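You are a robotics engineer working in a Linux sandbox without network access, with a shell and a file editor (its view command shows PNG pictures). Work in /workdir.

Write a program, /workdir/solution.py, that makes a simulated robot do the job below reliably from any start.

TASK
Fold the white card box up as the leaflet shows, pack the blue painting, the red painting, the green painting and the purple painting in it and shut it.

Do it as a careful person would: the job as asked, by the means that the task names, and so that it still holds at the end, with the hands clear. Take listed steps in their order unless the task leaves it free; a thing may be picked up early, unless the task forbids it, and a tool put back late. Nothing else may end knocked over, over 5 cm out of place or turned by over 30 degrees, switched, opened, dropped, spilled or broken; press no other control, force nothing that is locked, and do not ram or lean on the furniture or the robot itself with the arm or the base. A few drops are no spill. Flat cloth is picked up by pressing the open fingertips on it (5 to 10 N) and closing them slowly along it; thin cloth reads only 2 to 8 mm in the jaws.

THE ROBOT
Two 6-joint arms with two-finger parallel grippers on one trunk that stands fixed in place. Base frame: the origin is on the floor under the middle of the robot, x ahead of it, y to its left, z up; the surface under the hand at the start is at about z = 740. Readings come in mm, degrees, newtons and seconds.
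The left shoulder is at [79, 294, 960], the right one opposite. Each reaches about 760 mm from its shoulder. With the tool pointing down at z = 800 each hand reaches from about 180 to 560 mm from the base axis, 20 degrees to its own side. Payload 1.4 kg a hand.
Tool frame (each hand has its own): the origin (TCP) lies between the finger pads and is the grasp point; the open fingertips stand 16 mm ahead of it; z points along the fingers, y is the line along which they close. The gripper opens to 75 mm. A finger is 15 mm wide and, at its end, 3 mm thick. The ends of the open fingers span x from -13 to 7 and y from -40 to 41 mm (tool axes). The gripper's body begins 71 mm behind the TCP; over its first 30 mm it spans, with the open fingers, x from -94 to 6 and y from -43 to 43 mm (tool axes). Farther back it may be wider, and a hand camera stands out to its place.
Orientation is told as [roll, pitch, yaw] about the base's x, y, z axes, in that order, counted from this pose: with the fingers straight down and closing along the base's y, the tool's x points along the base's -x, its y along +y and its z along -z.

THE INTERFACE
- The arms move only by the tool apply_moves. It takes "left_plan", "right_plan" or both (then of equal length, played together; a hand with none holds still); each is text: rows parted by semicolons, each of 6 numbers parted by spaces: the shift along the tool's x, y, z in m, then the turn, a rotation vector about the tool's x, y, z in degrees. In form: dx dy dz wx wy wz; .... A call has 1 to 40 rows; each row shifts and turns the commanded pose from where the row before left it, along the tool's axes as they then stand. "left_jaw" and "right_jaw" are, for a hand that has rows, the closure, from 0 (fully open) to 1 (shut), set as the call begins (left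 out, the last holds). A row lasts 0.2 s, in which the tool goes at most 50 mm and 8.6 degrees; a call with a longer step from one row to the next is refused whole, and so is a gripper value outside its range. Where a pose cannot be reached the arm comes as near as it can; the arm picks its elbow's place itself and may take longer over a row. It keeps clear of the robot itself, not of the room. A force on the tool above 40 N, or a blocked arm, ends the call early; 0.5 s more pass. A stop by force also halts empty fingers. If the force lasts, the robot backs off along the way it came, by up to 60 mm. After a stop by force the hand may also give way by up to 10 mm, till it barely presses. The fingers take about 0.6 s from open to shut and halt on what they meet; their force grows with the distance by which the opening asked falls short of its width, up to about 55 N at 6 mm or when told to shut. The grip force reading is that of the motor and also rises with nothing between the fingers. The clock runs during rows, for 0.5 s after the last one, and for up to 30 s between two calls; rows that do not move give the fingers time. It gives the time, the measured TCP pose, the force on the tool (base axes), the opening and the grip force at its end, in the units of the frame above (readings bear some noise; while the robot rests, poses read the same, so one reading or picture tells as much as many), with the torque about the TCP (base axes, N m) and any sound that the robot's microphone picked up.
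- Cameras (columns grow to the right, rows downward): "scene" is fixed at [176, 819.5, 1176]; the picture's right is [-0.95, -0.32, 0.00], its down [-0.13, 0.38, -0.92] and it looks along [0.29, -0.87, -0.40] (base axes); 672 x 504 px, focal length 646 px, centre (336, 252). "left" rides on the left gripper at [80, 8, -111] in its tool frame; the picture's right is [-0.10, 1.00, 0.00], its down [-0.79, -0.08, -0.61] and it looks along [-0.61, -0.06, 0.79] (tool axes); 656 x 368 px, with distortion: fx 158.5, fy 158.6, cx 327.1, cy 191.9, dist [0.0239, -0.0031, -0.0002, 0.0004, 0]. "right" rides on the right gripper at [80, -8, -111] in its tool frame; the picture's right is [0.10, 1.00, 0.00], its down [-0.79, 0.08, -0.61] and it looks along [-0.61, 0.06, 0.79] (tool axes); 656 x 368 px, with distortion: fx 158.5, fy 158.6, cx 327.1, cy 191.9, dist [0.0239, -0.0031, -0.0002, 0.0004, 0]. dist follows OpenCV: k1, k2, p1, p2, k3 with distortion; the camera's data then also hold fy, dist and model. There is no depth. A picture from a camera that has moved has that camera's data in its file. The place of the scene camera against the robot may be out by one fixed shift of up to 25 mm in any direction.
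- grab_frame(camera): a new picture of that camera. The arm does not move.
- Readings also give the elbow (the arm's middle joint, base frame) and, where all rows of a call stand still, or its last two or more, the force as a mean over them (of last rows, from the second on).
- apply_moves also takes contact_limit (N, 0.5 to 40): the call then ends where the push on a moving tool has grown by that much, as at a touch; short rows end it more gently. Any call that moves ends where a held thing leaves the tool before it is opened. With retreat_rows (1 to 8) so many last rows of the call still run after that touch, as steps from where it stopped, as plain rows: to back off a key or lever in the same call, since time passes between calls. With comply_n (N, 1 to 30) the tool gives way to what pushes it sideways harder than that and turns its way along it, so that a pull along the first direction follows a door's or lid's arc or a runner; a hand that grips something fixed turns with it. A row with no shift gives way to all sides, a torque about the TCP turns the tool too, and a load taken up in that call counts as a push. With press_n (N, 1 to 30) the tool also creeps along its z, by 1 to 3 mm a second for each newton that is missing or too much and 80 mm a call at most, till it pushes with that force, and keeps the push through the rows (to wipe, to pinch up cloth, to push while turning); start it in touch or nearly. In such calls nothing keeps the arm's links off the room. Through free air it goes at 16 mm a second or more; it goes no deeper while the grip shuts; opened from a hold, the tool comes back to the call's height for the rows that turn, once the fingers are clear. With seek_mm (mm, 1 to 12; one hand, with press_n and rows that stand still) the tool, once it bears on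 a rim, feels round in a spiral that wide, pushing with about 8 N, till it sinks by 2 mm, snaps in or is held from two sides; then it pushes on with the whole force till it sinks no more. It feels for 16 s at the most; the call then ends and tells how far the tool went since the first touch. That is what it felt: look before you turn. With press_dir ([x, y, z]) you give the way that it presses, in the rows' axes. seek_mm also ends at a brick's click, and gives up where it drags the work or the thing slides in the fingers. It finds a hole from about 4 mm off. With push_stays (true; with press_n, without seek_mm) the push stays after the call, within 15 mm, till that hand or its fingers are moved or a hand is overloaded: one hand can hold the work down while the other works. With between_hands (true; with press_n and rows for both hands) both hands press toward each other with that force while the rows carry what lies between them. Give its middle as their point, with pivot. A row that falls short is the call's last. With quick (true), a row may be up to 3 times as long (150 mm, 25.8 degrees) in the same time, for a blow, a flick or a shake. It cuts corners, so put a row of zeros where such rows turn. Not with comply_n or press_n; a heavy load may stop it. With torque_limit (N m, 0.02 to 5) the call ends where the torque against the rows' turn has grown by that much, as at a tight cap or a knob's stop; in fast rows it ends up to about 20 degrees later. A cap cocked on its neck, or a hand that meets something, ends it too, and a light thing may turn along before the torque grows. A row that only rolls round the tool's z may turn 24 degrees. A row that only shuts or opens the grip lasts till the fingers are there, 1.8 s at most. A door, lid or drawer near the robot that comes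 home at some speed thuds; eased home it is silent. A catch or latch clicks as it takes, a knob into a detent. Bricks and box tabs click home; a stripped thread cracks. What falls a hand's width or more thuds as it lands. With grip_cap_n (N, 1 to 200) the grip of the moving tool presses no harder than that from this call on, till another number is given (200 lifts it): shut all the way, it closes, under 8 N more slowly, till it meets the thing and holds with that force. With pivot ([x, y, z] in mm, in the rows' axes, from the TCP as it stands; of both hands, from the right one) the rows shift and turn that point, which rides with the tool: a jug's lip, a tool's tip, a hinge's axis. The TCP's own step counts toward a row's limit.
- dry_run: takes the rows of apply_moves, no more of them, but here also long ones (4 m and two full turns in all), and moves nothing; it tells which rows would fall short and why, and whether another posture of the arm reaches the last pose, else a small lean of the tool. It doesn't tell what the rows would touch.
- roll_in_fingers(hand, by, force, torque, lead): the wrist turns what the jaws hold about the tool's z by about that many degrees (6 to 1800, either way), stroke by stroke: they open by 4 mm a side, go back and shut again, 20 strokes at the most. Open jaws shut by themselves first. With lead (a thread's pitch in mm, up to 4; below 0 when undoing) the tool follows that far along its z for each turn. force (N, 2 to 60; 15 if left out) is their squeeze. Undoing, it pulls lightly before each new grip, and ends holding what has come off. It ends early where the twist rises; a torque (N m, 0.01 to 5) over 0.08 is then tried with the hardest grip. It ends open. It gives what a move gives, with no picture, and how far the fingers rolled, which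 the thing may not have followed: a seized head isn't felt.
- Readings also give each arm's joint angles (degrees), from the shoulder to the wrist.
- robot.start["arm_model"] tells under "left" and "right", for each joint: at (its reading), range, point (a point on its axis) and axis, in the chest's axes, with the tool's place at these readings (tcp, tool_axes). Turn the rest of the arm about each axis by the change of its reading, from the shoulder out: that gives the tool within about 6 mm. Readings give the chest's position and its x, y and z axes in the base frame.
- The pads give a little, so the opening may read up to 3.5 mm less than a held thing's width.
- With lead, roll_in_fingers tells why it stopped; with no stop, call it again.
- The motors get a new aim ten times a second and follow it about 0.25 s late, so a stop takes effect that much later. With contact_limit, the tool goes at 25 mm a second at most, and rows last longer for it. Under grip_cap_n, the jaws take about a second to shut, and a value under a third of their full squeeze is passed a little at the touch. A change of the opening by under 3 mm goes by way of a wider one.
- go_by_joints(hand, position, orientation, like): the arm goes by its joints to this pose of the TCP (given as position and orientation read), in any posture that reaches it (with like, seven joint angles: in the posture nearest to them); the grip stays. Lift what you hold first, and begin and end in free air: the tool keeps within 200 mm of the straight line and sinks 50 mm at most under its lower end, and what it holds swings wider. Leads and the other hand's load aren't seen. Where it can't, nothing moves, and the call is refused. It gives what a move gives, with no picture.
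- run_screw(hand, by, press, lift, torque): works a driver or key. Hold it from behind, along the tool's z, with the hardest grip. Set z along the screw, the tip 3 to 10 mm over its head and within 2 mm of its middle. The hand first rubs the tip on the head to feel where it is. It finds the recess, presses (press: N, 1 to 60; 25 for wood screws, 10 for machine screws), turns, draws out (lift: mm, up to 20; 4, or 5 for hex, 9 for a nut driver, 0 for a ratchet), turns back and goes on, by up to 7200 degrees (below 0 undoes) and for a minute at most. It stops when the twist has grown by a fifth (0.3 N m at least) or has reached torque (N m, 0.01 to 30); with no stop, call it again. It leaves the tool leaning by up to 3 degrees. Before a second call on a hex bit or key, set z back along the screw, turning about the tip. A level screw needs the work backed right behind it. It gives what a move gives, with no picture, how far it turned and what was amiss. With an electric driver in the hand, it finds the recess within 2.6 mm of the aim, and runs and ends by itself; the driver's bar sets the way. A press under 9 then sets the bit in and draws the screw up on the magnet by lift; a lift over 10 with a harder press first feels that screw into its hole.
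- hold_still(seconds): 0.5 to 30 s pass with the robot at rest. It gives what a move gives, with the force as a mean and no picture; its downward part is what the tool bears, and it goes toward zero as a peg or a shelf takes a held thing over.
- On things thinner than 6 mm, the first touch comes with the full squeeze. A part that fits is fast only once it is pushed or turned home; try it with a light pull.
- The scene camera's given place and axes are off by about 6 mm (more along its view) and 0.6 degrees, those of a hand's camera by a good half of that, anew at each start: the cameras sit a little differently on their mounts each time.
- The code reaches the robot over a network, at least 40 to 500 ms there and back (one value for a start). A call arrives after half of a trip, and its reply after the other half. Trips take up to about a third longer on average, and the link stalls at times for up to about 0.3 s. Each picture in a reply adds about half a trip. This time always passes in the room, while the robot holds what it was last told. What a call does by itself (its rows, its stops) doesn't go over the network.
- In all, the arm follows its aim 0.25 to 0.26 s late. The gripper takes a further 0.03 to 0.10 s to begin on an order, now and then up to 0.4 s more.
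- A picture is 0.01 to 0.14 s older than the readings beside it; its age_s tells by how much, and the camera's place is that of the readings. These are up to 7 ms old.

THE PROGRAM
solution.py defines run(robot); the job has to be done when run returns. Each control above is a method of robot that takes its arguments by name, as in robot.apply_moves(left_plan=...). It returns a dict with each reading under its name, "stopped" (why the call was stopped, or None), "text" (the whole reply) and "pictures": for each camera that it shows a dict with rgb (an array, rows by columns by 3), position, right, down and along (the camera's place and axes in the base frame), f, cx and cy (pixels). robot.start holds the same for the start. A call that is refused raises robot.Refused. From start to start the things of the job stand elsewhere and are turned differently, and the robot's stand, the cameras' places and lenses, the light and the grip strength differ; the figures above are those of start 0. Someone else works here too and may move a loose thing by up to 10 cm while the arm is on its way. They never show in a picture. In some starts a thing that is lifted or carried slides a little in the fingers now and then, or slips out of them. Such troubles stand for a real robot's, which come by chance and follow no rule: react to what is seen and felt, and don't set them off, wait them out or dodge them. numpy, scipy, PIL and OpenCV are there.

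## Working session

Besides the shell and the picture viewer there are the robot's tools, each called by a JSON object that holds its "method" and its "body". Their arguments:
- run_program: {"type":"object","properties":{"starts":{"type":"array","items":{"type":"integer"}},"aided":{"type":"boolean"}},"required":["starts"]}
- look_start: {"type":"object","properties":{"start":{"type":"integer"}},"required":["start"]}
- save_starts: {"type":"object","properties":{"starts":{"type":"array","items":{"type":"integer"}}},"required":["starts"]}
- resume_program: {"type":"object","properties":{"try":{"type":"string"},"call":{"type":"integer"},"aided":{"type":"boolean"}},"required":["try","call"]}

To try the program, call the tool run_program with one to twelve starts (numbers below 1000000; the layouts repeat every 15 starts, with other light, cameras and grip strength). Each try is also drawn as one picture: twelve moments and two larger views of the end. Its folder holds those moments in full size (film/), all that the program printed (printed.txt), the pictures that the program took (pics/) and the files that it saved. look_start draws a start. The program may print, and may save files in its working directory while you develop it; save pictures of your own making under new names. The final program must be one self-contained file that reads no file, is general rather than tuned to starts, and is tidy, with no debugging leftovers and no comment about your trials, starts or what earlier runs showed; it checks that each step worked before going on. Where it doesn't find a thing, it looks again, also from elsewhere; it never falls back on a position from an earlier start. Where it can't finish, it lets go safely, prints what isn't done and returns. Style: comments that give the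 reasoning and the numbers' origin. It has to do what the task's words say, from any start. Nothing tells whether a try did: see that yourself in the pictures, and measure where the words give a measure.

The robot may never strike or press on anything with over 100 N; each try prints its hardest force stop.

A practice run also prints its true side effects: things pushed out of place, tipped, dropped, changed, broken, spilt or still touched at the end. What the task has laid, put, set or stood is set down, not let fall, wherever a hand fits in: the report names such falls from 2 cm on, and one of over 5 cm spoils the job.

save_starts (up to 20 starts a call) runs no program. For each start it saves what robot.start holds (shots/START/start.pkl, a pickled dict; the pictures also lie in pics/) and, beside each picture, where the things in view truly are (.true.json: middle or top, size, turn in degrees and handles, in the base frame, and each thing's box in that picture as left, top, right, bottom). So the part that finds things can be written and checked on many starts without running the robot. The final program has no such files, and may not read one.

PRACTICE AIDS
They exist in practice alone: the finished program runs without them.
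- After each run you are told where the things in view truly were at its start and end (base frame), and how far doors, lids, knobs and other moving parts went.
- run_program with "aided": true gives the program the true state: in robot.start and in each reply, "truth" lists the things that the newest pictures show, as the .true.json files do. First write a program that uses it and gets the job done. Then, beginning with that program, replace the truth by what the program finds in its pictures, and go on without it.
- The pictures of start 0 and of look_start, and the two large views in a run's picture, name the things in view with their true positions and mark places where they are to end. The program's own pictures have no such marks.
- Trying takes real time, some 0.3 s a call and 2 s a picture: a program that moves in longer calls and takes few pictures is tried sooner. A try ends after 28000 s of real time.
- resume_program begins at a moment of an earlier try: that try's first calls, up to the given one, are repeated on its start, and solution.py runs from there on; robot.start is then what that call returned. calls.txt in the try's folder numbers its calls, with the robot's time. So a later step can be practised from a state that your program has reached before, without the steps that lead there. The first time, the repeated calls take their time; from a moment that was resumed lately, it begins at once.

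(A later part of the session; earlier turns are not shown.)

```bash
cd /workdir/dev; sed -n '1,/^class Packer/p' p_bench.py
```

```text
# ------------------------------------------------------------------------------------------------------------- what is where

# Places (x, y, turn, pitch) from which the two hands between them see all of the bench that they reach.
LOOKOUTS = [{hand: tool([x, -y * SIGN[hand], TABLE + 150], turn * SIGN[hand], pitch) for hand in HANDS} for x, y, turn, pitch
            in ((350, 270, 0, 0), (540, 250, 0, 15), (430, 110, 20, 5), (480, 370, -15, 10), (300, 200, 0, -15))]
# Three different views of the box from above (ahead of it, aside, turn).
OVERVIEWS = [(-10, 90, 35), (60, 110, 80), (-70, 130, 10)]
BOTH_OPEN = dict.fromkeys(HANDS, OPEN)


class Bench:
    """What is known of the box and the paintings, and the looks that keep it true.

    `B` is the box's pose and `angles` are its creases. `unsure` lists groups of creases that were worked since they were last
    seen; `hidden` ones are locked in the front wall, and `cracked` ones are bent by too little for the pictures to tell.
    `held` is the hand that holds the card down, with its pose and push. `tries` counts the goes at each piece of work.
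    `clicked` tells whether the front wall's tabs were heard, and `bend` how far its inner part is bent at rest, as felt.
    """

    def __init__(self, robot):
        self.rig, self.held, self.tries = Rig(robot), None, collections.Counter()
        self.B, self.angles, self.unsure, self.hidden, self.cracked = None, dict.fromkeys(CREASES, 0.0), [], (), set()
        self.clicked, self.bend = False, 46.0
        self.paintings, self.packed = {}, []

    def calibrate(self):
        """Finds the flat blank, from where the hands are or else from the lookouts, and measures the arms against it."""
        for lookout in (None, *LOOKOUTS):
            if lookout:
                self.rig.travel(lookout)
            view, C, support = max(((view, *find_blank(view)) for view in map(self.rig.look, HANDS)), key=lambda seen: seen[2])
            if support:
                self.B = survey(self.rig, level_pose(view.pose, C))
                return
        raise Trouble('the flat box is not to be seen')

    def travel(self, goals, jaws=None):
        self.rig.travel(goals, jaws, self.standing())

    def expect(self, **angles):
        """Notes where the work in hand should leave these creases; the next look tells where it has."""
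        self.angles.update(angles)
        self.unsure.append(tuple(angles))
        self.tries.update(list(angles))
        self.cracked -= set(angles)

    def gapes(self, name):
        """Whether a fingertip fits under the panel's edge."""
        return name in self.cracked or self.angles[name] > 10

    def look(self):
        """Finds the box and its unsure creases, from where the hands are or else from above. Tells whether the hands stayed."""
        found = False
        for k, overview in enumerate((None, *OVERVIEWS)):
            if overview:
                self.look_down(*overview)
            fit = track([self.rig.look(hand) for hand in HANDS], self.B, self.angles, self.unsure, self.hidden)
            # Even a true fit misses some edges, where white lies before white or in shadow.
            if fit.found > 50 and fit.share > 0.6 - 0.04 * k and fit.doubt < 2.5:
                known = {name: fit.angles[name] for name in CREASES if fit.shows(name, self.angles[name])}
                self.B, self.angles, found = fit.B, {**self.angles, **known}, True
                self.unsure = list(filter(None, (tuple(name for name in group if name not in known) for group in self.unsure)))
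                if not self.unsure:
                    break
        if not found:
            raise Trouble('the box is not to be seen')
        self.unsure = []
        return k == 0

    def look_down(self, ahead, aside, turn):
        """Brings both cameras over the floor and the unsure panels, just above the highest card."""
        if self.held:
            self.let_go()
        rims = dict(zip(NAMES, outlines(placed(self.B, self.angles))))
        middle = np.mean([rims[name].mean(0) for name in ['floor'] + [group[0] for group in self.unsure]], 0)
        height = max(TABLE + 115, max(P[:, 2].max() for P in rims.values()) + 30)
        goals = {}
        for hand in HANDS:
            G = tool([middle[0] + ahead, middle[1] - aside * SIGN[hand], height], turn * SIGN[hand], 5)
            goals[hand] = self.rig.reachable(hand, G, goals.get(other(hand)))
        self.travel(goals, BOTH_OPEN)

    def approach(self, goals, jaws):
        """Flies to poses that were planned for the box, and makes sure from there that it is still where it was."""
        planned = self.B
        self.travel(goals, jaws)
        stayed = self.look()
        # The fingertips come down 9 mm from an edge; half of that is left for the arms' own error.
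        if gone(planned, self.B, 150) > 4.5:
            raise Moved
        if not stayed:
            self.travel(goals, jaws)

    def under(self, P):
        """The height of what a painting at P lies on: the bench, the tray's floor or a packed painting."""
        if (np.abs(ap(inv(self.B), P[:3, 3])[:2]) > [90, 68]).any():
            return TABLE
        below = [Q for Q in map(self.paintings.get, self.packed) if gone(P, Q, 0) < PAINTING[0] / 2]
        return max([TABLE + CARD] + [Q[2, 3] + PAINTING[2] for Q in below])

    def notice(self, colours, least=0.5):
        """Notes those of these paintings that the hands' cameras see well."""
        views = [self.rig.look(hand) for hand in HANDS]
        for colour in colours:
            quality, P, view = max(((*find_painting(view, colour), view) for view in views), key=lambda seen: seen[0])
            if quality > 0.2 and self.under(P) > TABLE:
                quality, P = find_painting(view, colour, self.under(P), P[:2, 3], (60, 60))
            if quality > least:
                self.paintings[colour] = P

    def seek(self, colour):
        """A painting's pose. If it is missing, it is looked for from here and from each lookout, the second time less strictly."""
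        for least, lookout in itertools.product((0.5, 0.3), (None, *LOOKOUTS)):
            if colour in self.paintings:
                break
            if lookout:
                self.travel(lookout, BOTH_OPEN)
            self.notice(set(HUES) - set(self.paintings) if least > 0.4 else [colour], least)
        if colour not in self.paintings:
            raise Trouble('the %s painting is not to be seen' % colour)
        return self.paintings[colour]

    def crease(self, name, along=0.0):
        """The frame under a crease, `along` from its middle: x points out over the panel as if it lay flat, and z up."""
        parent, point, axis = PANELS[name][:3]
        flat = tf(np.array([np.cross(Z, axis), -axis, Z]).T, np.array([*point, 0]) + np.abs(axis) * along)
        return self.B @ frames(self.angles)[parent] @ flat

    def spots(self, frame, across, along):
        """A grid of places in a crease's frame, in the floor's coordinates."""
        return [ap(inv(self.B) @ frame, [u, v, 0])[:2] for u in across for v in along]

    def standing(self, coming=(), names=NAMES):
        """Those of these panels that stand up, now or at one of the `coming` sets of angles, in the form that hand_room takes."""
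        out = {}
        for change in ({}, *coming):
            for name, F in frames({**self.angles, **change}).items():
                points = RIMS[NAMES.index(name)]
                if name in names and ap(F, points)[:, 2].max() > 16:
                    out[name, F.tobytes()] = (inv(self.B @ F), points.min(0), points.max(0))
        return list(out.values())

    def let_go(self):
        """Lifts the hand that holds the card down: the load first, so that the tip doesn't drag the box."""
        holder, T, push = self.held
        self.held = None
        self.rig.move({holder: [(T, 0.1 * push), shifted(T, 8 * Z), shifted(T, 20 * Z)]}, mm=5)
        self.rig.move({holder: shifted(T, 70 * Z)}, mm=15)

    def back_off(self):
        """Takes the load off the hands, opens what they may grip and draws them out, along their fingers if they can."""
        self.held = None
        poses = {hand: self.rig[hand].pose for hand in HANDS}
        with contextlib.suppress(Trouble):
            self.rig.move(poses, {hand: min(OPEN, self.rig[hand].width + 14) for hand in HANDS}, rest=1, grip_cap_n=200)
        poses = {hand: self.rig.reachable(hand, shifted(T, 12 * Z), room=0) for hand, T in poses.items()}
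        with contextlib.suppress(Trouble):
            self.rig.move(poses, mm=6)
        for hand, T in poses.items():
            rise = np.clip(TABLE + 120 - T[2, 3], 0, 70)
            ways = [self.rig.reachable(hand, shifted(T, rise * way)) for way in (-T[:3, 2], Z, Z + 0.5 * X)]
            with contextlib.suppress(Trouble):
                self.rig.move({hand: max(ways, key=lambda G: min(self.rig[hand].room(G), 2))})


class Packer(Bench):
```

```bash
cd /workdir/dev; cat p_fold.py
```

```text
# ---------------------------------------------------------------------------------------------------------- working the card

# The hinge, in a crease's frame.
HINGE = CARD / 2 * Z
# A fingertip is 12 mm wide and 3 mm thick.
TIP_HALF = 6.0


def unit(deg):
    """A direction in a crease's frame: 0 points out along the flat panel, 90 up, and 180 in over the crease."""
    return np.array([np.cos(np.radians(deg)), 0.0, np.sin(np.radians(deg))])


def facing_hand(frame):
    """The hand on whose side a crease's panel lies."""
    return 'left' if frame[1, 0] > 0 else 'right'


class Station:
    """A hand at work across a crease, with places and forces given in the crease's frame.

    The fingers close across the crease. `flip` is the hand's way round, and `pitch` leans it along the crease, which puts one
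    corner of each fingertip lowest. `finger` picks the outer fingertip (1), the inner one (-1) or the point between them (0).
    """

    def __init__(self, arm, frame, gap, flip, pitch=0.0):
        self.arm, self.hand, self.frame, self.gap, self.flip, self.pitch = arm, arm.hand, frame, gap, flip, pitch

    def offset(self, finger):
        return np.array([TIP_HALF * np.clip(self.pitch / 5, -1, 1), (1 if self.flip else -1) * finger * self.gap / 2, 0])

    def pose(self, p, lean=0.0, finger=1):
        """The hand's pose with that fingertip at p and the fingers pointing inward by `lean`."""
        R = rot(Y, lean) @ rot(Z, 90 + 180 * self.flip) @ rot(Y, -self.pitch) @ DOWN
        return self.frame @ tf(R, p - R @ self.offset(finger))

    def at(self, p, lean=0.0, push=(0, 0, 0), finger=1):
        """The waypoint at which that fingertip also exerts a push."""
        T, force = self.pose(p, lean, finger), self.frame[:3, :3] @ push
        return T, np.r_[force, np.cross(ap(self.frame, p) - T[:3, 3], force)]

    def tip(self, finger=1):
        """Where that fingertip is."""
        return ap(inv(self.frame) @ self.arm.pose, self.offset(finger))

    def on_wall(self):
        """The pose for gripping an upright wall low down, with the fingers along it: it stands about 4 degrees short."""
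        return self.pose([2, 0, 19.3], 4, 0)


def station(arm, frame, gap, places):
    """The way round, and the least pitch, at which the arm reaches all these (place, lean) or (place, lean, finger)."""
    def merit(s):
        room = min(arm.room(s.pose(*place)) for place in places)
        return min(room, 10) - 0.1 * abs(s.pitch) + 0.01 * min(room, 40)
    return max((Station(arm, frame, gap, flip, pitch) for flip in (False, True) for pitch in range(-10, 36, 5)), key=merit)


class Folder(Bench):
    """The ways in which the two hands fold panels and move the box.

    A crease is elastic up to about 14 degrees and yields at some 200 N mm. It springs back to about 0.6 of the angle that it was
    bent to, less 8 degrees, so a wall must be pressed nearly flat to stay upright. No fingertip gets under a panel that lies
    flat, so the panel is first cracked: it is held down while the rest of the box is tilted up, which leaves its edge a few
    millimetres off the bench. The box is light, so one hand holds it down while the other works.
    """

    def stance(self, hand, poses, busy, force, coming):
        """The best of these poses for a pressing hand, while the other hand goes through the waypoints `busy`.

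        What counts is the least room to the other arm, the stand, the joints' ends and the standing panels, and then how upright
        the hand is. The controller judges by the commanded poses, which lie beyond the true ones by the push, so both count.
        """
        arm, worker, panels = self.rig[hand], self.rig[other(hand)], self.standing(coming)
        busy = [(worker.joints(T)[0], push) for T, push in map(waypoint, busy)]
        busy = [q for q, _ in busy] + [q + worker.effort(q, push) / STIFFNESS for q, push in busy if push.any()]
        busy = np.vstack([balls(worker.hand, q) for q in busy])
        radii = BALLS[:, 4:] + np.resize(BALLS[:, 4], len(busy))

        def merit(T):
            q, room = arm.joints(T)
            if room < 3:
                return room - 100
            told = q + arm.effort(q, np.r_[-force * Z, 0, 0, 0]) / STIFFNESS
            raised, spare = arm.joints(shifted(T, 70 * Z))
            gaps = [(cdist(balls(hand, j), busy) - radii).min() for j in (q, told, raised)]
            gaps += [trunk_room(hand, told), trunk_room(hand, raised), 2 * hand_room(T, 0, panels) - 7]
            room = min(room, spare, inverse(hand, forward(hand, told)[0])[1])
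            return min(*gaps, 3 * room, 25 + 100 * (arm.hardest(T) / force - 1), 45) - 10 * T[2, 2]

        def polished(T):
            # Leant by more than 30 degrees, the fingers would slide on the card.
            for step in (10, 10, 5, 5, 2.5):
                turned = [nudge(T, np.r_[step * way, 0, 0, 0]) for way in (X, -X, Y, -Y, Z, -Z)]
                T = max([T] + [G for G in turned if G[2, 2] < -0.85], key=merit)
            return T
        T = max(map(polished, sorted(poses, key=merit)[-4:]), key=merit)
        return shifted(T, Z * (TIP_HALF * abs(T[2, 0]) + 3 * abs(T[2, 1])))

    def begin(self, s, path, spots, force=20.0, coming=()):
        """Brings a hand to the start of its path, and presses the other one's shut fingers on one of the spots.

        The joints' friction may add 15 N to the reading, so 20 N is the most that stays clear of the stop at 40 N.
        """
        holder = other(s.hand)
        tilts = [np.eye(3)] + [rot(rot(Z, way + yaw_of(self.B)) @ X, lean) for way in range(0, 360, 45) for lean in (15, 28)]
        turns = [rot(Z, heading(self.B[:3, 3] - arm_base(holder)) + turn) @ DOWN for turn in range(-90, 91, 30)]
        poses = (tf(tilt @ turn, ap(self.B, [*spot, CARD])) for spot in spots for turn in turns for tilt in tilts)
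        T = self.stance(holder, poses, path, force, coming)
        self.approach({s.hand: path[0], holder: shifted(T, 60 * Z)}, {s.hand: s.gap, holder: 0})
        down, force = np.r_[-Z, 0, 0, 0], min(force, self.rig[holder].hardest(T))
        self.rig.move({holder: [shifted(T, 20 * Z), shifted(T, 3 * Z)]}, mm=9)
        self.rig.move({holder: [(T, 2 * down), (T, force * down)]}, mm=3)
        self.held = (holder, T, force * down)

    def work(self, s, path, gap=None, **options):
        """Moves a hand while the holding one leans against half of its sideways push; the bench's friction takes the rest."""
        path = path if isinstance(path, list) else [path]
        (holder, T, push), jaws = self.held, None if gap is None else {s.hand: gap}
        self.rig.press({s.hand: path, holder: [(T, push - np.r_[w[1][:2] / 2, 0, 0, 0, 0]) for w in path]}, jaws, **options)

    def sweep(self, s, place, need, start, end):
        """Pushes a panel round its crease, aiming a short stride ahead of the fingertip and as hard as it takes.

        For the angle a, place(a) gives the tip's place and the hand's lean, and need(a) the expected force. What the tip stays
        short by is added to the push, at the arm's stiffness (N/mm, sideways and upright). Returns the angle reached.
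        """
        a, extra, stalls = start, np.zeros(3), 0
        while a < end - 5 and stalls < 4:
            aim = min(end, a + np.interp(a, [10, 70], [13, 20]))
            p, lean = place(aim)
            T, push = s.at(p, lean, need((a + aim) / 2) + extra)
            self.work(s, (T, s.arm.bearable(s.arm.joints(T)[0], push, stuck=True)), mm=5, deg=4, rest=1)
            tip = s.tip()
            reached = max((b for b in np.arange(start, aim + 40) if (tip - place(b)[0]) @ need(b) >= 0), default=start)
            extra = (0.5 if reached > a + 8 else 0.9) * extra + [0.14, 0, 0.3] * (p - tip) + (reached <= a + 2) * unit(a + 90)
            a, stalls = (reached, 0) if reached > a + 2 else (a, stalls + 1)
        return a

    def crack(self, name, opposite, edge, width, along):
        """Cracks a panel `edge` wide by lifting the edge of the opposite one, whose crease lies `width` away.

        On so long a lever the crease takes about 1 N, which a fingertip bears by friction (0.4) if it is pressed against the
        cut edge with 8 N; much more would buckle the card. The lean keeps the other finger off the card.
        """
        frame, reach, lean, squeeze, top = self.crease(opposite, along), edge + width, 8, 8.0, 33.0
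        s = station(self.rig[facing_hand(frame)], frame, 45, [((edge + 10, 0, 0), lean), (reach * unit(top) - width * X, lean)])

        def arc(a, force=squeeze, out=0.0):
            return s.at((reach + out) * unit(a) - width * X, lean, min(a / 15, 1) * 250 / reach * unit(a + 90) - force * unit(a))
        self.begin(s, [s.pose([edge + 9, 0, 50], lean), arc(0), arc(top)], self.spots(frame, [-width - 0.4 * edge], [0]), 16)
        # The tip is set on the bench beside the card and slid up to it, so that the edge meets the pad and not the very end.
        self.rig.move({s.hand: [s.at([edge + 9, 0, z], lean) for z in (20, 5)]}, mm=9)
        self.rig.move({s.hand: s.at([edge + 9, 0, 0], lean, -2.5 * Z)}, mm=3)
        self.work(s, s.at([edge, 0, 0], lean, -4 * Z - 4 * X), mm=3, rest=1)
        self.work(s, s.at([edge, 0, 0], lean, -4 * Z - squeeze * X), mm=3)
        reached = 0.0
        for share, pace in ((0.06, 3), (0.3, 7), (0.52, 8), (0.75, 8), (1, 8)):
            self.work(s, arc(share * top), mm=pace)
            x, _, z = s.tip() + width * X
            # Once the edge has slipped off, the squeeze swings the soft arm inward.
            if np.hypot(x, z) < reach - 18:
                self.work(s, s.at((x - width, 0, z + 15), lean))
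                break
            reached = heading((x, z))
        else:
            self.work(s, [arc(0.7 * top), arc(0.4 * top), arc(0.35 * top, 0, 3), arc(0.35 * top, 0, 16)])
        self.let_go()
        if reached < 22:
            raise Trouble('the card slipped off the fingertip')
        self.angles[name] = 6.0
        self.cracked.add(name)

    def fold(self, name, edge, strength, end, spots, along=0.0, firm=0.0, upright=5.0):
        """Scoops up a cracked panel `edge` wide, lets it spring back, takes it again near its edge and presses it over to `end`.

        `strength` is the force near the edge that bends the crease, and `firm` what is added for the last 18 degrees, where the
        card's thickness resists. The scooping fingers end `upright` degrees from plumb.
        """
        frame, first = self.crease(name, along), self.angles[name]

        def ramp(a):
            """The panel's edge rides up the finger's pad. The tip stays low, so that it cannot slip over the edge."""
            pad, below = np.clip(a + 3, 58, 90 - upright), np.interp(a, [5, 22, 55], [3, 4.5, edge - 15])
            return HINGE - CARD / 2 * unit(a + 90) + edge * unit(a) - below * unit(max(pad, a)), 90 - pad

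        def wedge(a):
            """The push while scooping is mostly level, and so greater than the strength at first."""
            return np.interp(a, [35, 60], [1.8, 1.1]) * strength * unit(np.interp(a, [15, 35, 84], [152, 166, 176]))

        def place(a):
            """The tip lies on the panel's outer face, about 10 mm from its edge."""
            r = edge - np.interp(a, [100, 130], [11, 9])
            return HINGE - CARD / 2 * unit(a + 90) + r * unit(a), np.interp(a, [95, 140], [22, 31])

        def need(a):
            """The push grows as the crease is bent from its rest; a full push in free air would swing the tip over the edge."""
            bent = np.clip((a - first) / (0.67 * first + 13), 0.1, 1)
            return (bent * strength + np.interp(a, [end - 18, end], [0, firm])) * unit(np.interp(a, [55, 180], [150, 260]))

        def clear_of(a):
            return s.at(place(a)[0] + [10, 0, 40], 22)
        s = station(self.rig[facing_hand(frame)], frame, 30, [((edge + 9, 0, 0), 32), ramp(84), place(end)])
        above = s.pose([edge + 9, 0, 50], 32) if first < 40 else s.pose(place(first)[0] + [14, 0, 40], 22)
        pressing = [s.at(*ramp(84), wedge(84)), s.at(*place(90), need(90)), s.at(*place(end), need(end))]
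        self.begin(s, [above, *pressing, clear_of(0.45 * end)], spots)
        self.expect(**{name: first})
        if first < 40:
            self.rig.move({s.hand: [s.at([edge + 9, 0, z], 32) for z in (20, 5)]}, mm=9)
            self.rig.move({s.hand: s.at([edge + 9, 0, 0.5], 32, -3 * Z)}, mm=3)
            self.work(s, s.at([edge - 3, 0, 0.5], 32, -(strength + 2) * X - 3 * Z), mm=3.5, rest=1)
            reached = self.sweep(s, ramp, wedge, 8, 86)
            if reached < 45:
                raise Trouble('the fingertip did not get under the card')
            first = 0.6 * reached - 6
            self.work(s, [s.at(*ramp(reached - 20), 0.3 * wedge(reached)), s.at(*ramp(first))], mm=6)
        self.work(s, s.at(place(first)[0] + 12 * X - 2 * Z, 22), mm=8)
        reached = self.sweep(s, place, need, first, end)
        if reached > 160:
            self.work(s, s.at(*place(end), need(end)), rest=1)
        self.angles[name] = 0.6 * reached - 7
        # The finger goes back the way it came, to beyond the panel's rest: pushing a crease back would undo its set.
        back = [s.at(*place(a), need(a) * max(0, 3 - k) / 6) for k, a in enumerate(np.arange(reached - 18, 0.45 * reached, -18))]
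        self.work(s, back + [s.at(place(0.45 * reached)[0], 22), clear_of(0.45 * reached)], mm=7)
        self.let_go()

    def tuck(self, name, end):
        """Grips an ear near its end and turns it about its crease to `end`, where it nearly meets its side wall.

        Gripped, it can't catch on the card below, and it doesn't push its wall over as a pushed ear would.
        """
        side, (_, y), axis = PANELS[name][:3]
        frame, first = self.crease(side), self.angles[name]
        way = np.sign(y * frame[:3, 1] @ self.B[:3, 1])
        s = Station(self.rig[facing_hand(frame)], frame, 30, way < 0, 15)
        straight = s.pose([2, way * (abs(y) + (44 if name in EARS else 41)), 23], 4, 0)
        wall = self.B @ frames({side: 86})[side]

        def turned(e):
            return wall @ about(axis, e, [0, y, CARD / 2]) @ inv(wall) @ straight
        # The hand swings into the tray, so the other one holds its far half, or the flat front or back.
        spots = self.spots(frame, [-125, -150], [0, -35 * way]) + self.spots(frame, [-125, -150, -170], way * np.r_[140, -105, -140])
        path = [shifted(turned(first), 45 * Z), *map(turned, np.linspace(first, end, 9)), turned(92) @ tf(None, -50 * Z)]
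        self.begin(s, path, spots, 15)
        self.expect(**{name: 0.6 * end - 13})
        self.rig.move({s.hand: turned(first)}, mm=9)
        self.rig.grip(s.hand, turned(first), 25, CARD)
        self.rig.move({s.hand: [turned(e) for e in np.linspace(first, end, 12)[1:]]}, mm=8, deg=7.5, rest=2)
        self.rig.move({s.hand: [turned(e) for e in np.linspace(end, 92, 6)[1:]]}, mm=8, deg=7.5)
        self.drop_wall(s.hand, turned(92))
        self.let_go()

    def handle(self, moves, hands=HANDS, sides=SIDES, along=0.0):
        """The station at a side wall from which an arm best follows these moves of the box, clear of a raised lid; and its room."""
        lid = self.standing(names=COVER)

        def room(s):
            G = s.on_wall()
            poses = [shifted(G, 50 * Z), *(M @ G for M in moves), shifted(moves[-1] @ G, 50 * Z)]
            return min(*map(s.arm.room, poses), hand_room(G, 0, lid) - 8, hand_room(poses[0], s.gap, lid) - 8)
        options = (Station(self.rig[hand], self.crease(side, along), 36, flip, pitch)
                   for hand, side, flip, pitch in itertools.product(hands, sides, (False, True), (0, 12, 24)))
        s = max(options, key=lambda s: min(room(s), 25) - 0.4 * s.pitch)
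        return s, room(s)

    def take_wall(self, s):
        self.rig.move({s.hand: s.on_wall()}, mm=8)
        self.rig.grip(s.hand, s.on_wall(), 20, CARD)

    def drop_wall(self, hand, G):
        self.rig.move({hand: G}, {hand: 30}, rest=1, grip_cap_n=200)
        self.rig.move({hand: G @ tf(None, -50 * Z)}, mm=12)

    def drawn_in(self, B):
        """This place of the box, drawn back until the card is clear of the leaflet and the racks, which begin at x = 700."""
        far = np.vstack(outlines(placed(B, self.angles)))[:, 0].max()
        return slid(B, (min(0, 682 - far), 0, 0))

    def carry(self, target):
        """Slides the box toward the target by a side wall; only half of a wide turn if no arm reaches all the way."""
        moves = [np.eye(4)] + [self.drawn_in(blend(self.B, target, k / 6)) @ inv(self.B) for k in range(1, 7)]
        s, room = self.handle(moves, along=-25.0 * (self.angles['back'] > 15))
        if room < 5 and abs(wrap(yaw_of(target) - yaw_of(self.B))) > 30:
            self.carry(self.drawn_in(blend(self.B, target, 0.5)))
            return
        self.approach({s.hand: shifted(s.on_wall(), 50 * Z), other(s.hand): PARK[other(s.hand)]}, {s.hand: s.gap})
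        self.take_wall(s)
        # The wall is lifted a little, lest the hand press the box on the bench. What the arm still trails by is then made up.
        path = [shifted(M @ s.on_wall(), 6 * Z) for M in moves]
        self.rig.move({s.hand: path}, deg=3.5)
        self.B, end, aim = target, path[-1], path[-1]
        for _ in range(3):
            if gone(s.arm.pose, end, 100) < 8:
                break
            aim = slid(aim, np.clip(0.8 * np.r_[(end - s.arm.pose)[:2, 3], wrap(yaw_of(end) - yaw_of(s.arm.pose))], -8, 8))
            self.rig.move({s.hand: aim})
        self.B = level_pose(s.arm.pose, inv(target) @ end)
        self.drop_wall(s.hand, shifted(aim, -5 * Z))

    def drag(self, target):
        """Slides the flat blank to the target under a fingertip of each hand. The pads hold card better than the bench does."""
        M, spot, poses = target @ inv(self.B), np.array([-12, 0, CARD]), {}
        for frame in map(self.crease, SIDES):
            s = station(self.rig[facing_hand(frame)], frame, 0, [(spot, 12), (spot + 50 * Z, 12)])
            poses[s.hand] = s.pose(spot, 12)

        def dragged(T):
            way = (M @ T - T)[:3, 3]
            return M @ T, 2 * way / (np.linalg.norm(way) + 5) - 6 * Z
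        self.approach({hand: shifted(T, 55 * Z) for hand, T in poses.items()}, dict.fromkeys(HANDS, 0))
        self.rig.move({hand: [shifted(T, 20 * Z), shifted(T, 4 * Z)] for hand, T in poses.items()}, mm=9)
        self.rig.move({hand: (T, -6 * Z) for hand, T in poses.items()}, mm=3)
        self.rig.move({hand: dragged(T) for hand, T in poses.items()}, mm=7, rest=1)
        self.B = target
        self.rig.move({hand: [M @ T, shifted(M @ T, 60 * Z)] for hand, T in poses.items()})

    def heave(self, name, spots, hand, top):
        """Cracks a panel by holding it flat at one of the spots while a hand turns the tray up to `top` about its crease."""
        frame = self.crease(name)

        def tilt(a):
            return frame @ about(Y, a, HINGE) @ inv(frame)
        moves = [tilt(a) for a in (0, top / 2, top)]
        s = self.handle(moves, [hand], ['sideL'], 20)[0]
        G = s.on_wall()
        lever = np.linalg.norm(ap(inv(frame), G[:3, 3])[[0, 2]])

        def turned(a):
            # The hand bears the crease and the tray's weight, and leans toward the held panel so as not to pull it free.
            M = tilt(a)
            return M @ G, (M[:3, 2] * (260 / lever + 0.4) + M[:3, :3] @ frame[:3, 0]) * min(a / 15, 1)
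        self.begin(s, [shifted(G, 50 * Z)] + [M @ G for M in moves], spots)
        self.take_wall(s)
        self.work(s, [turned(share * top) for share in (0.33, 0.67, 1)], mm=8, deg=3, rest=1)
        self.work(s, [turned(0.67 * top), turned(0.4 * top), waypoint(tilt(0.3 * top) @ G)], mm=8, deg=3)
        # The panel is let go before the tray is set down, or it would be bent flat again.
        self.let_go()
        self.rig.move({hand: G}, mm=6, deg=3)
        self.drop_wall(hand, G)
        self.angles[name] = 0.4 * top - 7
        self.cracked.add(name)
```

{"method": "run_program", "body": {"starts": [89,90,91,92,93,94,95,96,97,98,99,100]}}

```text
start 89: the program ran to its end; ended at 1249 s after 666 calls; force stops 1, the hardest at 40 N; side effects: none; picture: runs/087_start89/film.png
truly, at the start (base frame, mm): white card box middle [401.0, 11.0, 741.0], turned -97.0 degrees; blue painting middle [395.0, 281.0, 748.0], turned -84.0 degrees; white card box inside top [403.0, 11.0, 743.0], turned -97.0 degrees; red painting middle [284.0, -218.0, 748.0], turned -170.0 degrees; green painting middle [282.0, 236.0, 748.0], turned 124.0 degrees; purple painting middle [444.0, -189.0, 748.0], turned -126.0 degrees; white card box left front ear middle [324.0, 135.0, 741.0], turned to -0.0 degrees (shut 90.0, open 0.0); white card box wall top middle [287.0, 26.0, 741.0], turned to -0.0 degrees (shut 90.0, open 0.0); white card box front wall middle [311.0, 23.0, 741.0], turned to -0.0 degrees (shut 90.0, open 0.0); white card box inner wall middle [263.0, 29.0, 741.0], turned to 0.0 degrees (shut 90.0, open 0.0); white card box left side middle [416.0, 123.0, 741.0], turned to 0.0 degrees (shut 90.0, open 0.0); yellow divider middle [323.0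, -575.0, 785.0], turned -90.0 degrees; red divider middle [365.0, -575.0, 785.0], turned -90.0 degrees; blue divider middle [405.0, -575.0, 785.0], turned -90.0 degrees; white card box left back ear middle [506.0, 111.0, 741.0], turned to 0.0 degrees (shut 90.0, open 0.0); white card box right front ear middle [295.0, -89.0, 741.0], turned to -0.0 degrees (shut 90.0, open 0.0)
truly, at the end (base frame, mm): white card box middle [407.0, -43.0, 741.0], turned -1.0 degrees; white card box inside top [407.0, -41.0, 743.0], turned -1.0 degrees; yellow divider middle [323.0, -575.0, 785.0], turned -90.0 degrees; red divider middle [365.0, -575.0, 785.0], turned -90.0 degrees; gold roller middle [326.0, 579.0, 761.0], turned 37.0 degrees; blue divider middle [405.0, -575.0, 785.0], turned -90.0 degrees; silver roller middle [391.0, 590.0, 761.0], turned 8.0 degrees; red divider middle [447.0, -575.0, 785.0], turned -90.0 degrees; divider rack middle [406.0, -575.0, 751.0], turned -90.0 degrees; roller rest middle [396.0, 590.0, 746.0], turned -90.0 degrees; yellow divider middle [489.0, -575.0, 785.0], turned -90.0 degrees; hand wheel middle [464.0, 590.0, 769.0], turned 180.0 degrees; white card box left front ear middle [341.0, -107.0, 763.0], turned to 89.5 degrees (shut 90.0, open 0.0); white card box wall top middle [406.0, -109.0, 785.0], turned to 86.8 degrees (shut 90.0, open 0.0); white card box front wall middle [406.0, -112.0, 763.0], turned to 89.3 degrees (shut 90.0, open 0.0); white card box inner wall middle [406.0, -105.0, 764.0], turned to 92.2 degrees (shut 90.0, open 0.0)
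truly, parts that move: white card box left front ear turns from 90 (shut) to 0 (open) degrees: -0 at the start, -32.2 to 163.1 on the way, 89.5 at the end; white card box wall top turns from 90 (shut) to 0 (open) degrees: -0 at the start, -0.5 to 97.8 on the way, 86.8 at the end; white card box front wall turns from 90 (shut) to 0 (open) degrees: -0 at the start, -2.7 to 91.2 on the way, 89.3 at the end; white card box inner wall turns from 90 (shut) to 0 (open) degrees: 0 at the start, -0.3 to 109.9 on the way, 92.2 at the end; white card box left side turns from 90 (shut) to 0 (open) degrees: 0 at the start, -0.1 to 148 on the way, 88.9 at the end; white card box left back ear turns from 90 (shut) to 0 (open) degrees: 0 at the start, -32.1 to 166 on the way, 89.4 at the end; white card box right front ear turns from 90 (shut) to 0 (open) degrees: -0 at the start, -31.2 to 162.7 on the way, 89.5 at the end; white card box back wall turns from 90 (shut) to 0 (open) degrees: -0 at the start, -2.5 to 90.6 on the way, 88.6 at the end
Trying again, as stopped in row 4 (left hand): the force on the tool passed its limit at 40 N (the readings are from after the stop); the commanded pose is now the measured one.
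The box is folded, packed and shut.

start 90: the program ran to its end; ended at 1312 s after 698 calls; force stops 0; side effects: none; picture: runs/087_start90/film.png
truly, at the start (base frame, mm): white card box middle [398.0, 3.0, 741.0], turned -119.0 degrees; blue painting middle [256.0, 295.0, 748.0], turned 66.0 degrees; white card box inside top [400.0, 2.0, 743.0], turned -119.0 degrees; red painting middle [271.0, -252.0, 748.0], turned 109.0 degrees; green painting middle [384.0, 279.0, 748.0], turned -129.0 degrees; purple painting middle [421.0, -230.0, 748.0], turned -145.0 degrees; white card box left front ear middle [373.0, 147.0, 741.0], turned to -0.0 degrees (shut 90.0, open 0.0); white card box left side middle [454.0, 101.0, 741.0], turned to 0.0 degrees (shut 90.0, open 0.0); white card box wall top middle [298.0, 60.0, 741.0], turned to -0.0 degrees (shut 90.0, open 0.0); white card box front wall middle [319.0, 47.0, 741.0], turned to -0.0 degrees (shut 90.0, open 0.0); white card box inner wall middle [276.0, 72.0, 741.0], turned to 0.0 degrees (shut 90.0, open 0.0); white card box right side middle [343.0, -96.0, 741.0], turned to 0.0 degrees (shut 90.0, open 0.0); white card box right front ear middle [262.0, -50.0, 741.0], turned to -0.0 degrees (shut 90.0, open 0.0); white card box left back ear middle [532.0, 57.0, 741.0], turned to 0.0 degrees (shut 90.0, open 0.0); white card box right back ear middle [421.0, -140.0, 741.0], turned to 0.0 degrees (shut 90.0, open 0.0); white card box back wall middle [477.0, -42.0, 741.0], turned to -0.0 degrees (shut 90.0, open 0.0)
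truly, at the end (base frame, mm): white card box middle [413.0, -48.0, 741.0], turned -2.0 degrees; white card box inside top [413.0, -46.0, 743.0], turned -2.0 degrees; yellow divider middle [323.0, -575.0, 785.0], turned -90.0 degrees; red divider middle [365.0, -575.0, 785.0], turned -90.0 degrees; blue divider middle [405.0, -575.0, 785.0], turned -90.0 degrees; gold roller middle [326.0, 579.0, 761.0], turned 37.0 degrees; red divider middle [447.0, -575.0, 785.0], turned -90.0 degrees; divider rack middle [406.0, -575.0, 751.0], turned -90.0 degrees; silver roller middle [391.0, 590.0, 761.0], turned 8.0 degrees; roller rest middle [396.0, 590.0, 746.0], turned -90.0 degrees; yellow divider middle [489.0, -575.0, 785.0], turned -90.0 degrees; hand wheel middle [464.0, 590.0, 769.0], turned 180.0 degrees; white card box left front ear middle [346.0, -112.0, 763.0], turned to 89.5 degrees (shut 90.0, open 0.0); white card box wall top middle [411.0, -114.0, 785.0], turned to 88.5 degrees (shut 90.0, open 0.0); white card box front wall middle [411.0, -117.0, 763.0], turned to 89.3 degrees (shut 90.0, open 0.0); white card box inner wall middle [411.0, -110.0, 764.0], turned to 90.6 degrees (shut 90.0, open 0.0)
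truly, parts that move: white card box left front ear turns from 90 (shut) to 0 (open) degrees: -0 at the start, -27.7 to 163.3 on the way, 89.5 at the end; white card box left side turns from 90 (shut) to 0 (open) degrees: 0 at the start, -0.1 to 146.3 on the way, 89 at the end; white card box wall top turns from 90 (shut) to 0 (open) degrees: -0 at the start, -0.8 to 98.5 on the way, 88.5 at the end; white card box front wall turns from 90 (shut) to 0 (open) degrees: -0 at the start, -2 to 90.7 on the way, 89.3 at the end; white card box inner wall turns from 90 (shut) to 0 (open) degrees: 0 at the start, -0.3 to 109.6 on the way, 90.6 at the end; white card box right side turns from 90 (shut) to 0 (open) degrees: 0 at the start, -0.1 to 150.1 on the way, 88.9 at the end; white card box right front ear turns from 90 (shut) to 0 (open) degrees: -0 at the start, -40.8 to 162.9 on the way, 89.5 at the end; white card box left back ear turns from 90 (shut) to 0 (open) degrees: 0 at the start, -27.7 to 166.2 on the way, 89.3 at the end
Trying again, as the blue painting is not in the fingers.
The box is folded, packed and shut.

start 91: the program ran to its end; ended at 1444 s after 675 calls; force stops 1, the hardest at 40 N; side effects: none; picture: runs/087_start91/film.png
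truly, at the start (base frame, mm): white card box middle [467.0, 44.0, 741.0], turned -95.0 degrees; blue painting middle [317.0, 265.0, 748.0], turned 61.0 degrees; white card box inside top [469.0, 44.0, 743.0], turned -95.0 degrees; red painting middle [397.0, -142.0, 748.0], turned -30.0 degrees; green painting middle [434.0, 270.0, 748.0], turned 126.0 degrees; purple painting middle [292.0, -118.0, 748.0], turned 140.0 degrees; white card box right front ear middle [365.0, -60.0, 741.0], turned to -0.0 degrees (shut 90.0, open 0.0); white card box left front ear middle [386.0, 165.0, 741.0], turned to -0.0 degrees (shut 90.0, open 0.0); white card box right side middle [457.0, -68.0, 741.0], turned to 0.0 degrees (shut 90.0, open 0.0); white card box inner wall middle [328.0, 57.0, 741.0], turned to 0.0 degrees (shut 90.0, open 0.0); white card box wall top middle [352.0, 55.0, 741.0], turned to -0.0 degrees (shut 90.0, open 0.0); white card box front wall middle [377.0, 53.0, 741.0], turned to -0.0 degrees (shut 90.0, open 0.0); white card box left side middle [478.0, 157.0, 741.0], turned to 0.0 degrees (shut 90.0, open 0.0); white card box right back ear middle [547.0, -77.0, 741.0], turned to 0.0 degrees (shut 90.0, open 0.0); white card box left back ear middle [568.0, 148.0, 741.0], turned to 0.0 degrees (shut 90.0, open 0.0); white card box back wall middle [558.0, 36.0, 741.0], turned to -0.0 degrees (shut 90.0, open 0.0)
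truly, at the end (base frame, mm): white card box middle [404.0, -47.0, 741.0], turned -1.0 degrees; white card box inside top [404.0, -45.0, 743.0], turned -1.0 degrees; yellow divider middle [373.0, -525.0, 785.0], turned -90.0 degrees; red divider middle [415.0, -525.0, 785.0], turned -90.0 degrees; blue divider middle [455.0, -525.0, 785.0], turned -90.0 degrees; divider rack middle [456.0, -525.0, 751.0], turned -90.0 degrees; red divider middle [497.0, -525.0, 785.0], turned -90.0 degrees; yellow divider middle [539.0, -525.0, 785.0], turned -90.0 degrees; gold roller middle [376.0, 629.0, 761.0], turned 37.0 degrees; white card box left front ear middle [338.0, -111.0, 763.0], turned to 89.5 degrees (shut 90.0, open 0.0); white card box wall top middle [402.0, -113.0, 785.0], turned to 90.3 degrees (shut 90.0, open 0.0); white card box front wall middle [402.0, -116.0, 763.0], turned to 89.3 degrees (shut 90.0, open 0.0); white card box inner wall middle [402.0, -109.0, 763.0], turned to 88.8 degrees (shut 90.0, open 0.0); silver roller middle [441.0, 640.0, 761.0], turned 8.0 degrees; roller rest middle [446.0, 640.0, 746.0], turned -90.0 degrees; white card box left side middle [312.0, -44.0, 763.0], turned to 89.6 degrees (shut 90.0, open 0.0)
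truly, parts that move: white card box right front ear turns from 90 (shut) to 0 (open) degrees: -0 at the start, -32.6 to 163.7 on the way, 89.5 at the end; white card box left front ear turns from 90 (shut) to 0 (open) degrees: -0 at the start, -42.7 to 162.9 on the way, 89.5 at the end; white card box right side turns from 90 (shut) to 0 (open) degrees: 0 at the start, 0 to 148.1 on the way, 89.1 at the end; white card box inner wall turns from 90 (shut) to 0 (open) degrees: 0 at the start, -0.5 to 109.7 on the way, 88.8 at the end; white card box wall top turns from 90 (shut) to 0 (open) degrees: -0 at the start, -1.1 to 98.7 on the way, 90.3 at the end; white card box front wall turns from 90 (shut) to 0 (open) degrees: -0 at the start, -2.3 to 90.9 on the way, 89.3 at the end; white card box left side turns from 90 (shut) to 0 (open) degrees: 0 at the start, 0 to 150.8 on the way, 89.6 at the end; white card box right back ear turns from 90 (shut) to 0 (open) degrees: 0 at the start, -32.5 to 165.8 on the way, 89.4 at the end
Trying again, as stopped in row 4 (left hand): the force on the tool passed its limit at 40 N (the readings are from after the stop); the commanded pose is now the measured one.
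The box is folded, packed and shut.

start 92: the program ran to its end; ended at 1192 s after 664 calls; force stops 0; side effects: none; picture: runs/087_start92/film.png
truly, at the start (base frame, mm): white card box middle [390.0, -61.0, 741.0], turned -87.0 degrees; blue painting middle [284.0, 289.0, 748.0], turned -51.0 degrees; white card box inside top [391.0, -61.0, 743.0], turned -87.0 degrees; red painting middle [556.0, -216.0, 748.0], turned -18.0 degrees; green painting middle [424.0, 185.0, 748.0], turned -72.0 degrees; purple painting middle [401.0, -311.0, 748.0], turned -20.0 degrees; yellow divider middle [323.0, -625.0, 785.0], turned -90.0 degrees; red divider middle [365.0, -625.0, 785.0], turned -90.0 degrees; blue divider middle [405.0, -625.0, 785.0], turned -90.0 degrees; red divider middle [447.0, -625.0, 785.0], turned -90.0 degrees; divider rack middle [406.0, -625.0, 751.0], turned -90.0 degrees; yellow divider middle [489.0, -625.0, 785.0], turned -90.0 degrees; white card box left front ear middle [291.0, 46.0, 741.0], turned to -0.0 degrees (shut 90.0, open 0.0); white card box left side middle [383.0, 52.0, 741.0], turned to 0.0 degrees (shut 90.0, open 0.0); white card box wall top middle [274.0, -68.0, 741.0], turned to -0.0 degrees (shut 90.0, open 0.0); white card box inner wall middle [250.0, -69.0, 741.0], turned to 0.0 degrees (shut 90.0, open 0.0)
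truly, at the end (base frame, mm): white card box middle [414.0, -46.0, 741.0], turned -1.0 degrees; white card box inside top [414.0, -44.0, 743.0], turned -1.0 degrees; gold roller middle [326.0, 529.0, 761.0], turned 37.0 degrees; silver roller middle [391.0, 540.0, 761.0], turned 8.0 degrees; roller rest middle [396.0, 540.0, 746.0], turned -90.0 degrees; hand wheel middle [464.0, 540.0, 769.0], turned 180.0 degrees; yellow divider middle [323.0, -625.0, 785.0], turned -90.0 degrees; red divider middle [365.0, -625.0, 785.0], turned -90.0 degrees; blue divider middle [405.0, -625.0, 785.0], turned -90.0 degrees; red divider middle [447.0, -625.0, 785.0], turned -90.0 degrees; divider rack middle [406.0, -625.0, 751.0], turned -90.0 degrees; white card box left front ear middle [349.0, -111.0, 763.0], turned to 89.5 degrees (shut 90.0, open 0.0); white card box wall top middle [413.0, -112.0, 785.0], turned to 84.3 degrees (shut 90.0, open 0.0); white card box front wall middle [413.0, -115.0, 763.0], turned to 89.3 degrees (shut 90.0, open 0.0); white card box inner wall middle [413.0, -108.0, 764.0], turned to 94.7 degrees (shut 90.0, open 0.0); yellow divider middle [489.0, -625.0, 785.0], turned -90.0 degrees
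truly, parts that move: white card box left front ear turns from 90 (shut) to 0 (open) degrees: -0 at the start, -27.9 to 162.8 on the way, 89.5 at the end; white card box left side turns from 90 (shut) to 0 (open) degrees: 0 at the start, -0.1 to 146.5 on the way, 88.8 at the end; white card box wall top turns from 90 (shut) to 0 (open) degrees: -0 at the start, -0.4 to 96.9 on the way, 84.3 at the end; white card box inner wall turns from 90 (shut) to 0 (open) degrees: 0 at the start, -0.1 to 108 on the way, 94.7 at the end; white card box right front ear turns from 90 (shut) to 0 (open) degrees: -0 at the start, -40.2 to 162.9 on the way, 89.5 at the end; white card box right side turns from 90 (shut) to 0 (open) degrees: 0 at the start, -0.1 to 150 on the way, 88.7 at the end; white card box front wall turns from 90 (shut) to 0 (open) degrees: -0 at the start, -2.4 to 91 on the way, 89.3 at the end; white card box back wall turns from 90 (shut) to 0 (open) degrees: -0 at the start, -2.3 to 90.7 on the way, 88.4 at the end
The box is folded, packed and shut.

start 93: the program ran to its end; ended at 1316 s after 655 calls; force stops 0; side effects: none; picture: runs/087_start93/film.png
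truly, at the start (base frame, mm): white card box middle [447.0, 105.0, 741.0], turned -101.0 degrees; blue painting middle [394.0, 340.0, 748.0], turned -95.0 degrees; white card box inside top [449.0, 105.0, 743.0], turned -101.0 degrees; red painting middle [424.0, -153.0, 748.0], turned 87.0 degrees; green painting middle [486.0, 383.0, 748.0], turned 168.0 degrees; purple painting middle [565.0, -125.0, 748.0], turned -82.0 degrees; yellow divider middle [373.0, -475.0, 785.0], turned -90.0 degrees; red divider middle [415.0, -475.0, 785.0], turned -90.0 degrees; white card box left front ear middle [377.0, 233.0, 741.0], turned to -0.0 degrees (shut 90.0, open 0.0); white card box inner wall middle [309.0, 131.0, 741.0], turned to 0.0 degrees (shut 90.0, open 0.0); white card box wall top middle [333.0, 127.0, 741.0], turned to -0.0 degrees (shut 90.0, open 0.0); white card box front wall middle [358.0, 122.0, 741.0], turned to -0.0 degrees (shut 90.0, open 0.0); blue divider middle [455.0, -475.0, 785.0], turned -90.0 degrees; white card box left side middle [468.0, 216.0, 741.0], turned to 0.0 degrees (shut 90.0, open 0.0); divider rack middle [456.0, -475.0, 751.0], turned -90.0 degrees; red divider middle [497.0, -475.0, 785.0], turned -90.0 degrees
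truly, at the end (base frame, mm): white card box inside top [395.0, -41.0, 743.0], turned -1.0 degrees; yellow divider middle [373.0, -475.0, 785.0], turned -90.0 degrees; red divider middle [415.0, -475.0, 785.0], turned -90.0 degrees; blue divider middle [455.0, -475.0, 785.0], turned -90.0 degrees; divider rack middle [456.0, -475.0, 751.0], turned -90.0 degrees; red divider middle [497.0, -475.0, 785.0], turned -90.0 degrees; white card box left front ear middle [277.0, -116.0, 763.0], turned to -67.2 degrees (shut 90.0, open 0.0); yellow divider middle [539.0, -475.0, 785.0], turned -90.0 degrees; white card box wall top middle [394.0, -109.0, 785.0], turned to 87.6 degrees (shut 90.0, open 0.0); white card box front wall middle [394.0, -112.0, 763.0], turned to 89.2 degrees (shut 90.0, open 0.0); white card box inner wall middle [394.0, -105.0, 764.0], turned to 91.5 degrees (shut 90.0, open 0.0); gold roller middle [376.0, 679.0, 761.0], turned 37.0 degrees; white card box left side middle [304.0, -41.0, 763.0], turned to 89.5 degrees (shut 90.0, open 0.0); white card box left lid wing middle [310.0, -37.0, 765.0], turned to 97.4 degrees (shut 90.0, open 0.0); silver roller middle [441.0, 690.0, 761.0], turned 8.0 degrees; white card box lid middle [395.0, -37.0, 781.0], turned to 93.5 degrees (shut 90.0, open 0.0)
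truly, parts that move: white card box left front ear turns from 90 (shut) to 0 (open) degrees: -0 at the start, -67.2 to 0.1 on the way, -67.2 at the end; white card box inner wall turns from 90 (shut) to 0 (open) degrees: 0 at the start, 0 to 111.3 on the way, 91.5 at the end; white card box wall top turns from 90 (shut) to 0 (open) degrees: -0 at the start, -0.5 to 92.6 on the way, 87.6 at the end; white card box front wall turns from 90 (shut) to 0 (open) degrees: -0 at the start, -1.8 to 89.9 on the way, 89.2 at the end; white card box left side turns from 90 (shut) to 0 (open) degrees: 0 at the start, 0 to 154.4 on the way, 89.5 at the end; white card box back wall turns from 90 (shut) to 0 (open) degrees: -0 at the start, -2 to 90.6 on the way, 89.4 at the end; white card box right side turns from 90 (shut) to 0 (open) degrees: 0 at the start, 0 to 150.3 on the way, 88.8 at the end; white card box left back ear turns from 90 (shut) to 0 (open) degrees: 0 at the start, -55.1 to 165.9 on the way, 89.5 at the end
Trying again, as the inner wall has sprung up.
The box is folded, packed and shut.

start 94: the program ran to its end; ended at 1269 s after 643 calls; force stops 0; side effects: none; picture: runs/087_start94/film.png
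truly, at the start (base frame, mm): white card box middle [458.0, 53.0, 741.0], turned -105.0 degrees; blue painting middle [628.0, 266.0, 748.0], turned 165.0 degrees; white card box inside top [459.0, 53.0, 743.0], turned -105.0 degrees; red painting middle [329.0, -209.0, 748.0], turned -53.0 degrees; green painting middle [352.0, 265.0, 748.0], turned 101.0 degrees; purple painting middle [478.0, -201.0, 748.0], turned 9.0 degrees; yellow divider middle [373.0, -525.0, 785.0], turned -90.0 degrees; gold roller middle [376.0, 629.0, 761.0], turned 37.0 degrees; red divider middle [415.0, -525.0, 785.0], turned -90.0 degrees; silver roller middle [441.0, 640.0, 761.0], turned 8.0 degrees; blue divider middle [455.0, -525.0, 785.0], turned -90.0 degrees; roller rest middle [446.0, 640.0, 746.0], turned -90.0 degrees; divider rack middle [456.0, -525.0, 751.0], turned -90.0 degrees; red divider middle [497.0, -525.0, 785.0], turned -90.0 degrees; hand wheel middle [514.0, 640.0, 769.0], turned 180.0 degrees; yellow divider middle [539.0, -525.0, 785.0], turned -90.0 degrees
truly, at the end (base frame, mm): white card box middle [408.0, -47.0, 741.0], turned -1.0 degrees; white card box inside top [408.0, -46.0, 743.0], turned -1.0 degrees; yellow divider middle [373.0, -525.0, 785.0], turned -90.0 degrees; red divider middle [415.0, -525.0, 785.0], turned -90.0 degrees; blue divider middle [455.0, -525.0, 785.0], turned -90.0 degrees; divider rack middle [456.0, -525.0, 751.0], turned -90.0 degrees; red divider middle [497.0, -525.0, 785.0], turned -90.0 degrees; gold roller middle [376.0, 629.0, 761.0], turned 37.0 degrees; yellow divider middle [539.0, -525.0, 785.0], turned -90.0 degrees; white card box left front ear middle [343.0, -113.0, 763.0], turned to 89.5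 degrees (shut 90.0, open 0.0); white card box wall top middle [408.0, -113.0, 785.0], turned to 89.8 degrees (shut 90.0, open 0.0); white card box front wall middle [408.0, -117.0, 763.0], turned to 89.3 degrees (shut 90.0, open 0.0); white card box inner wall middle [408.0, -110.0, 763.0], turned to 89.4 degrees (shut 90.0, open 0.0); silver roller middle [441.0, 640.0, 761.0], turned 8.0 degrees; roller rest middle [446.0, 640.0, 746.0], turned -90.0 degrees; hand wheel middle [514.0, 640.0, 769.0], turned 180.0 degrees
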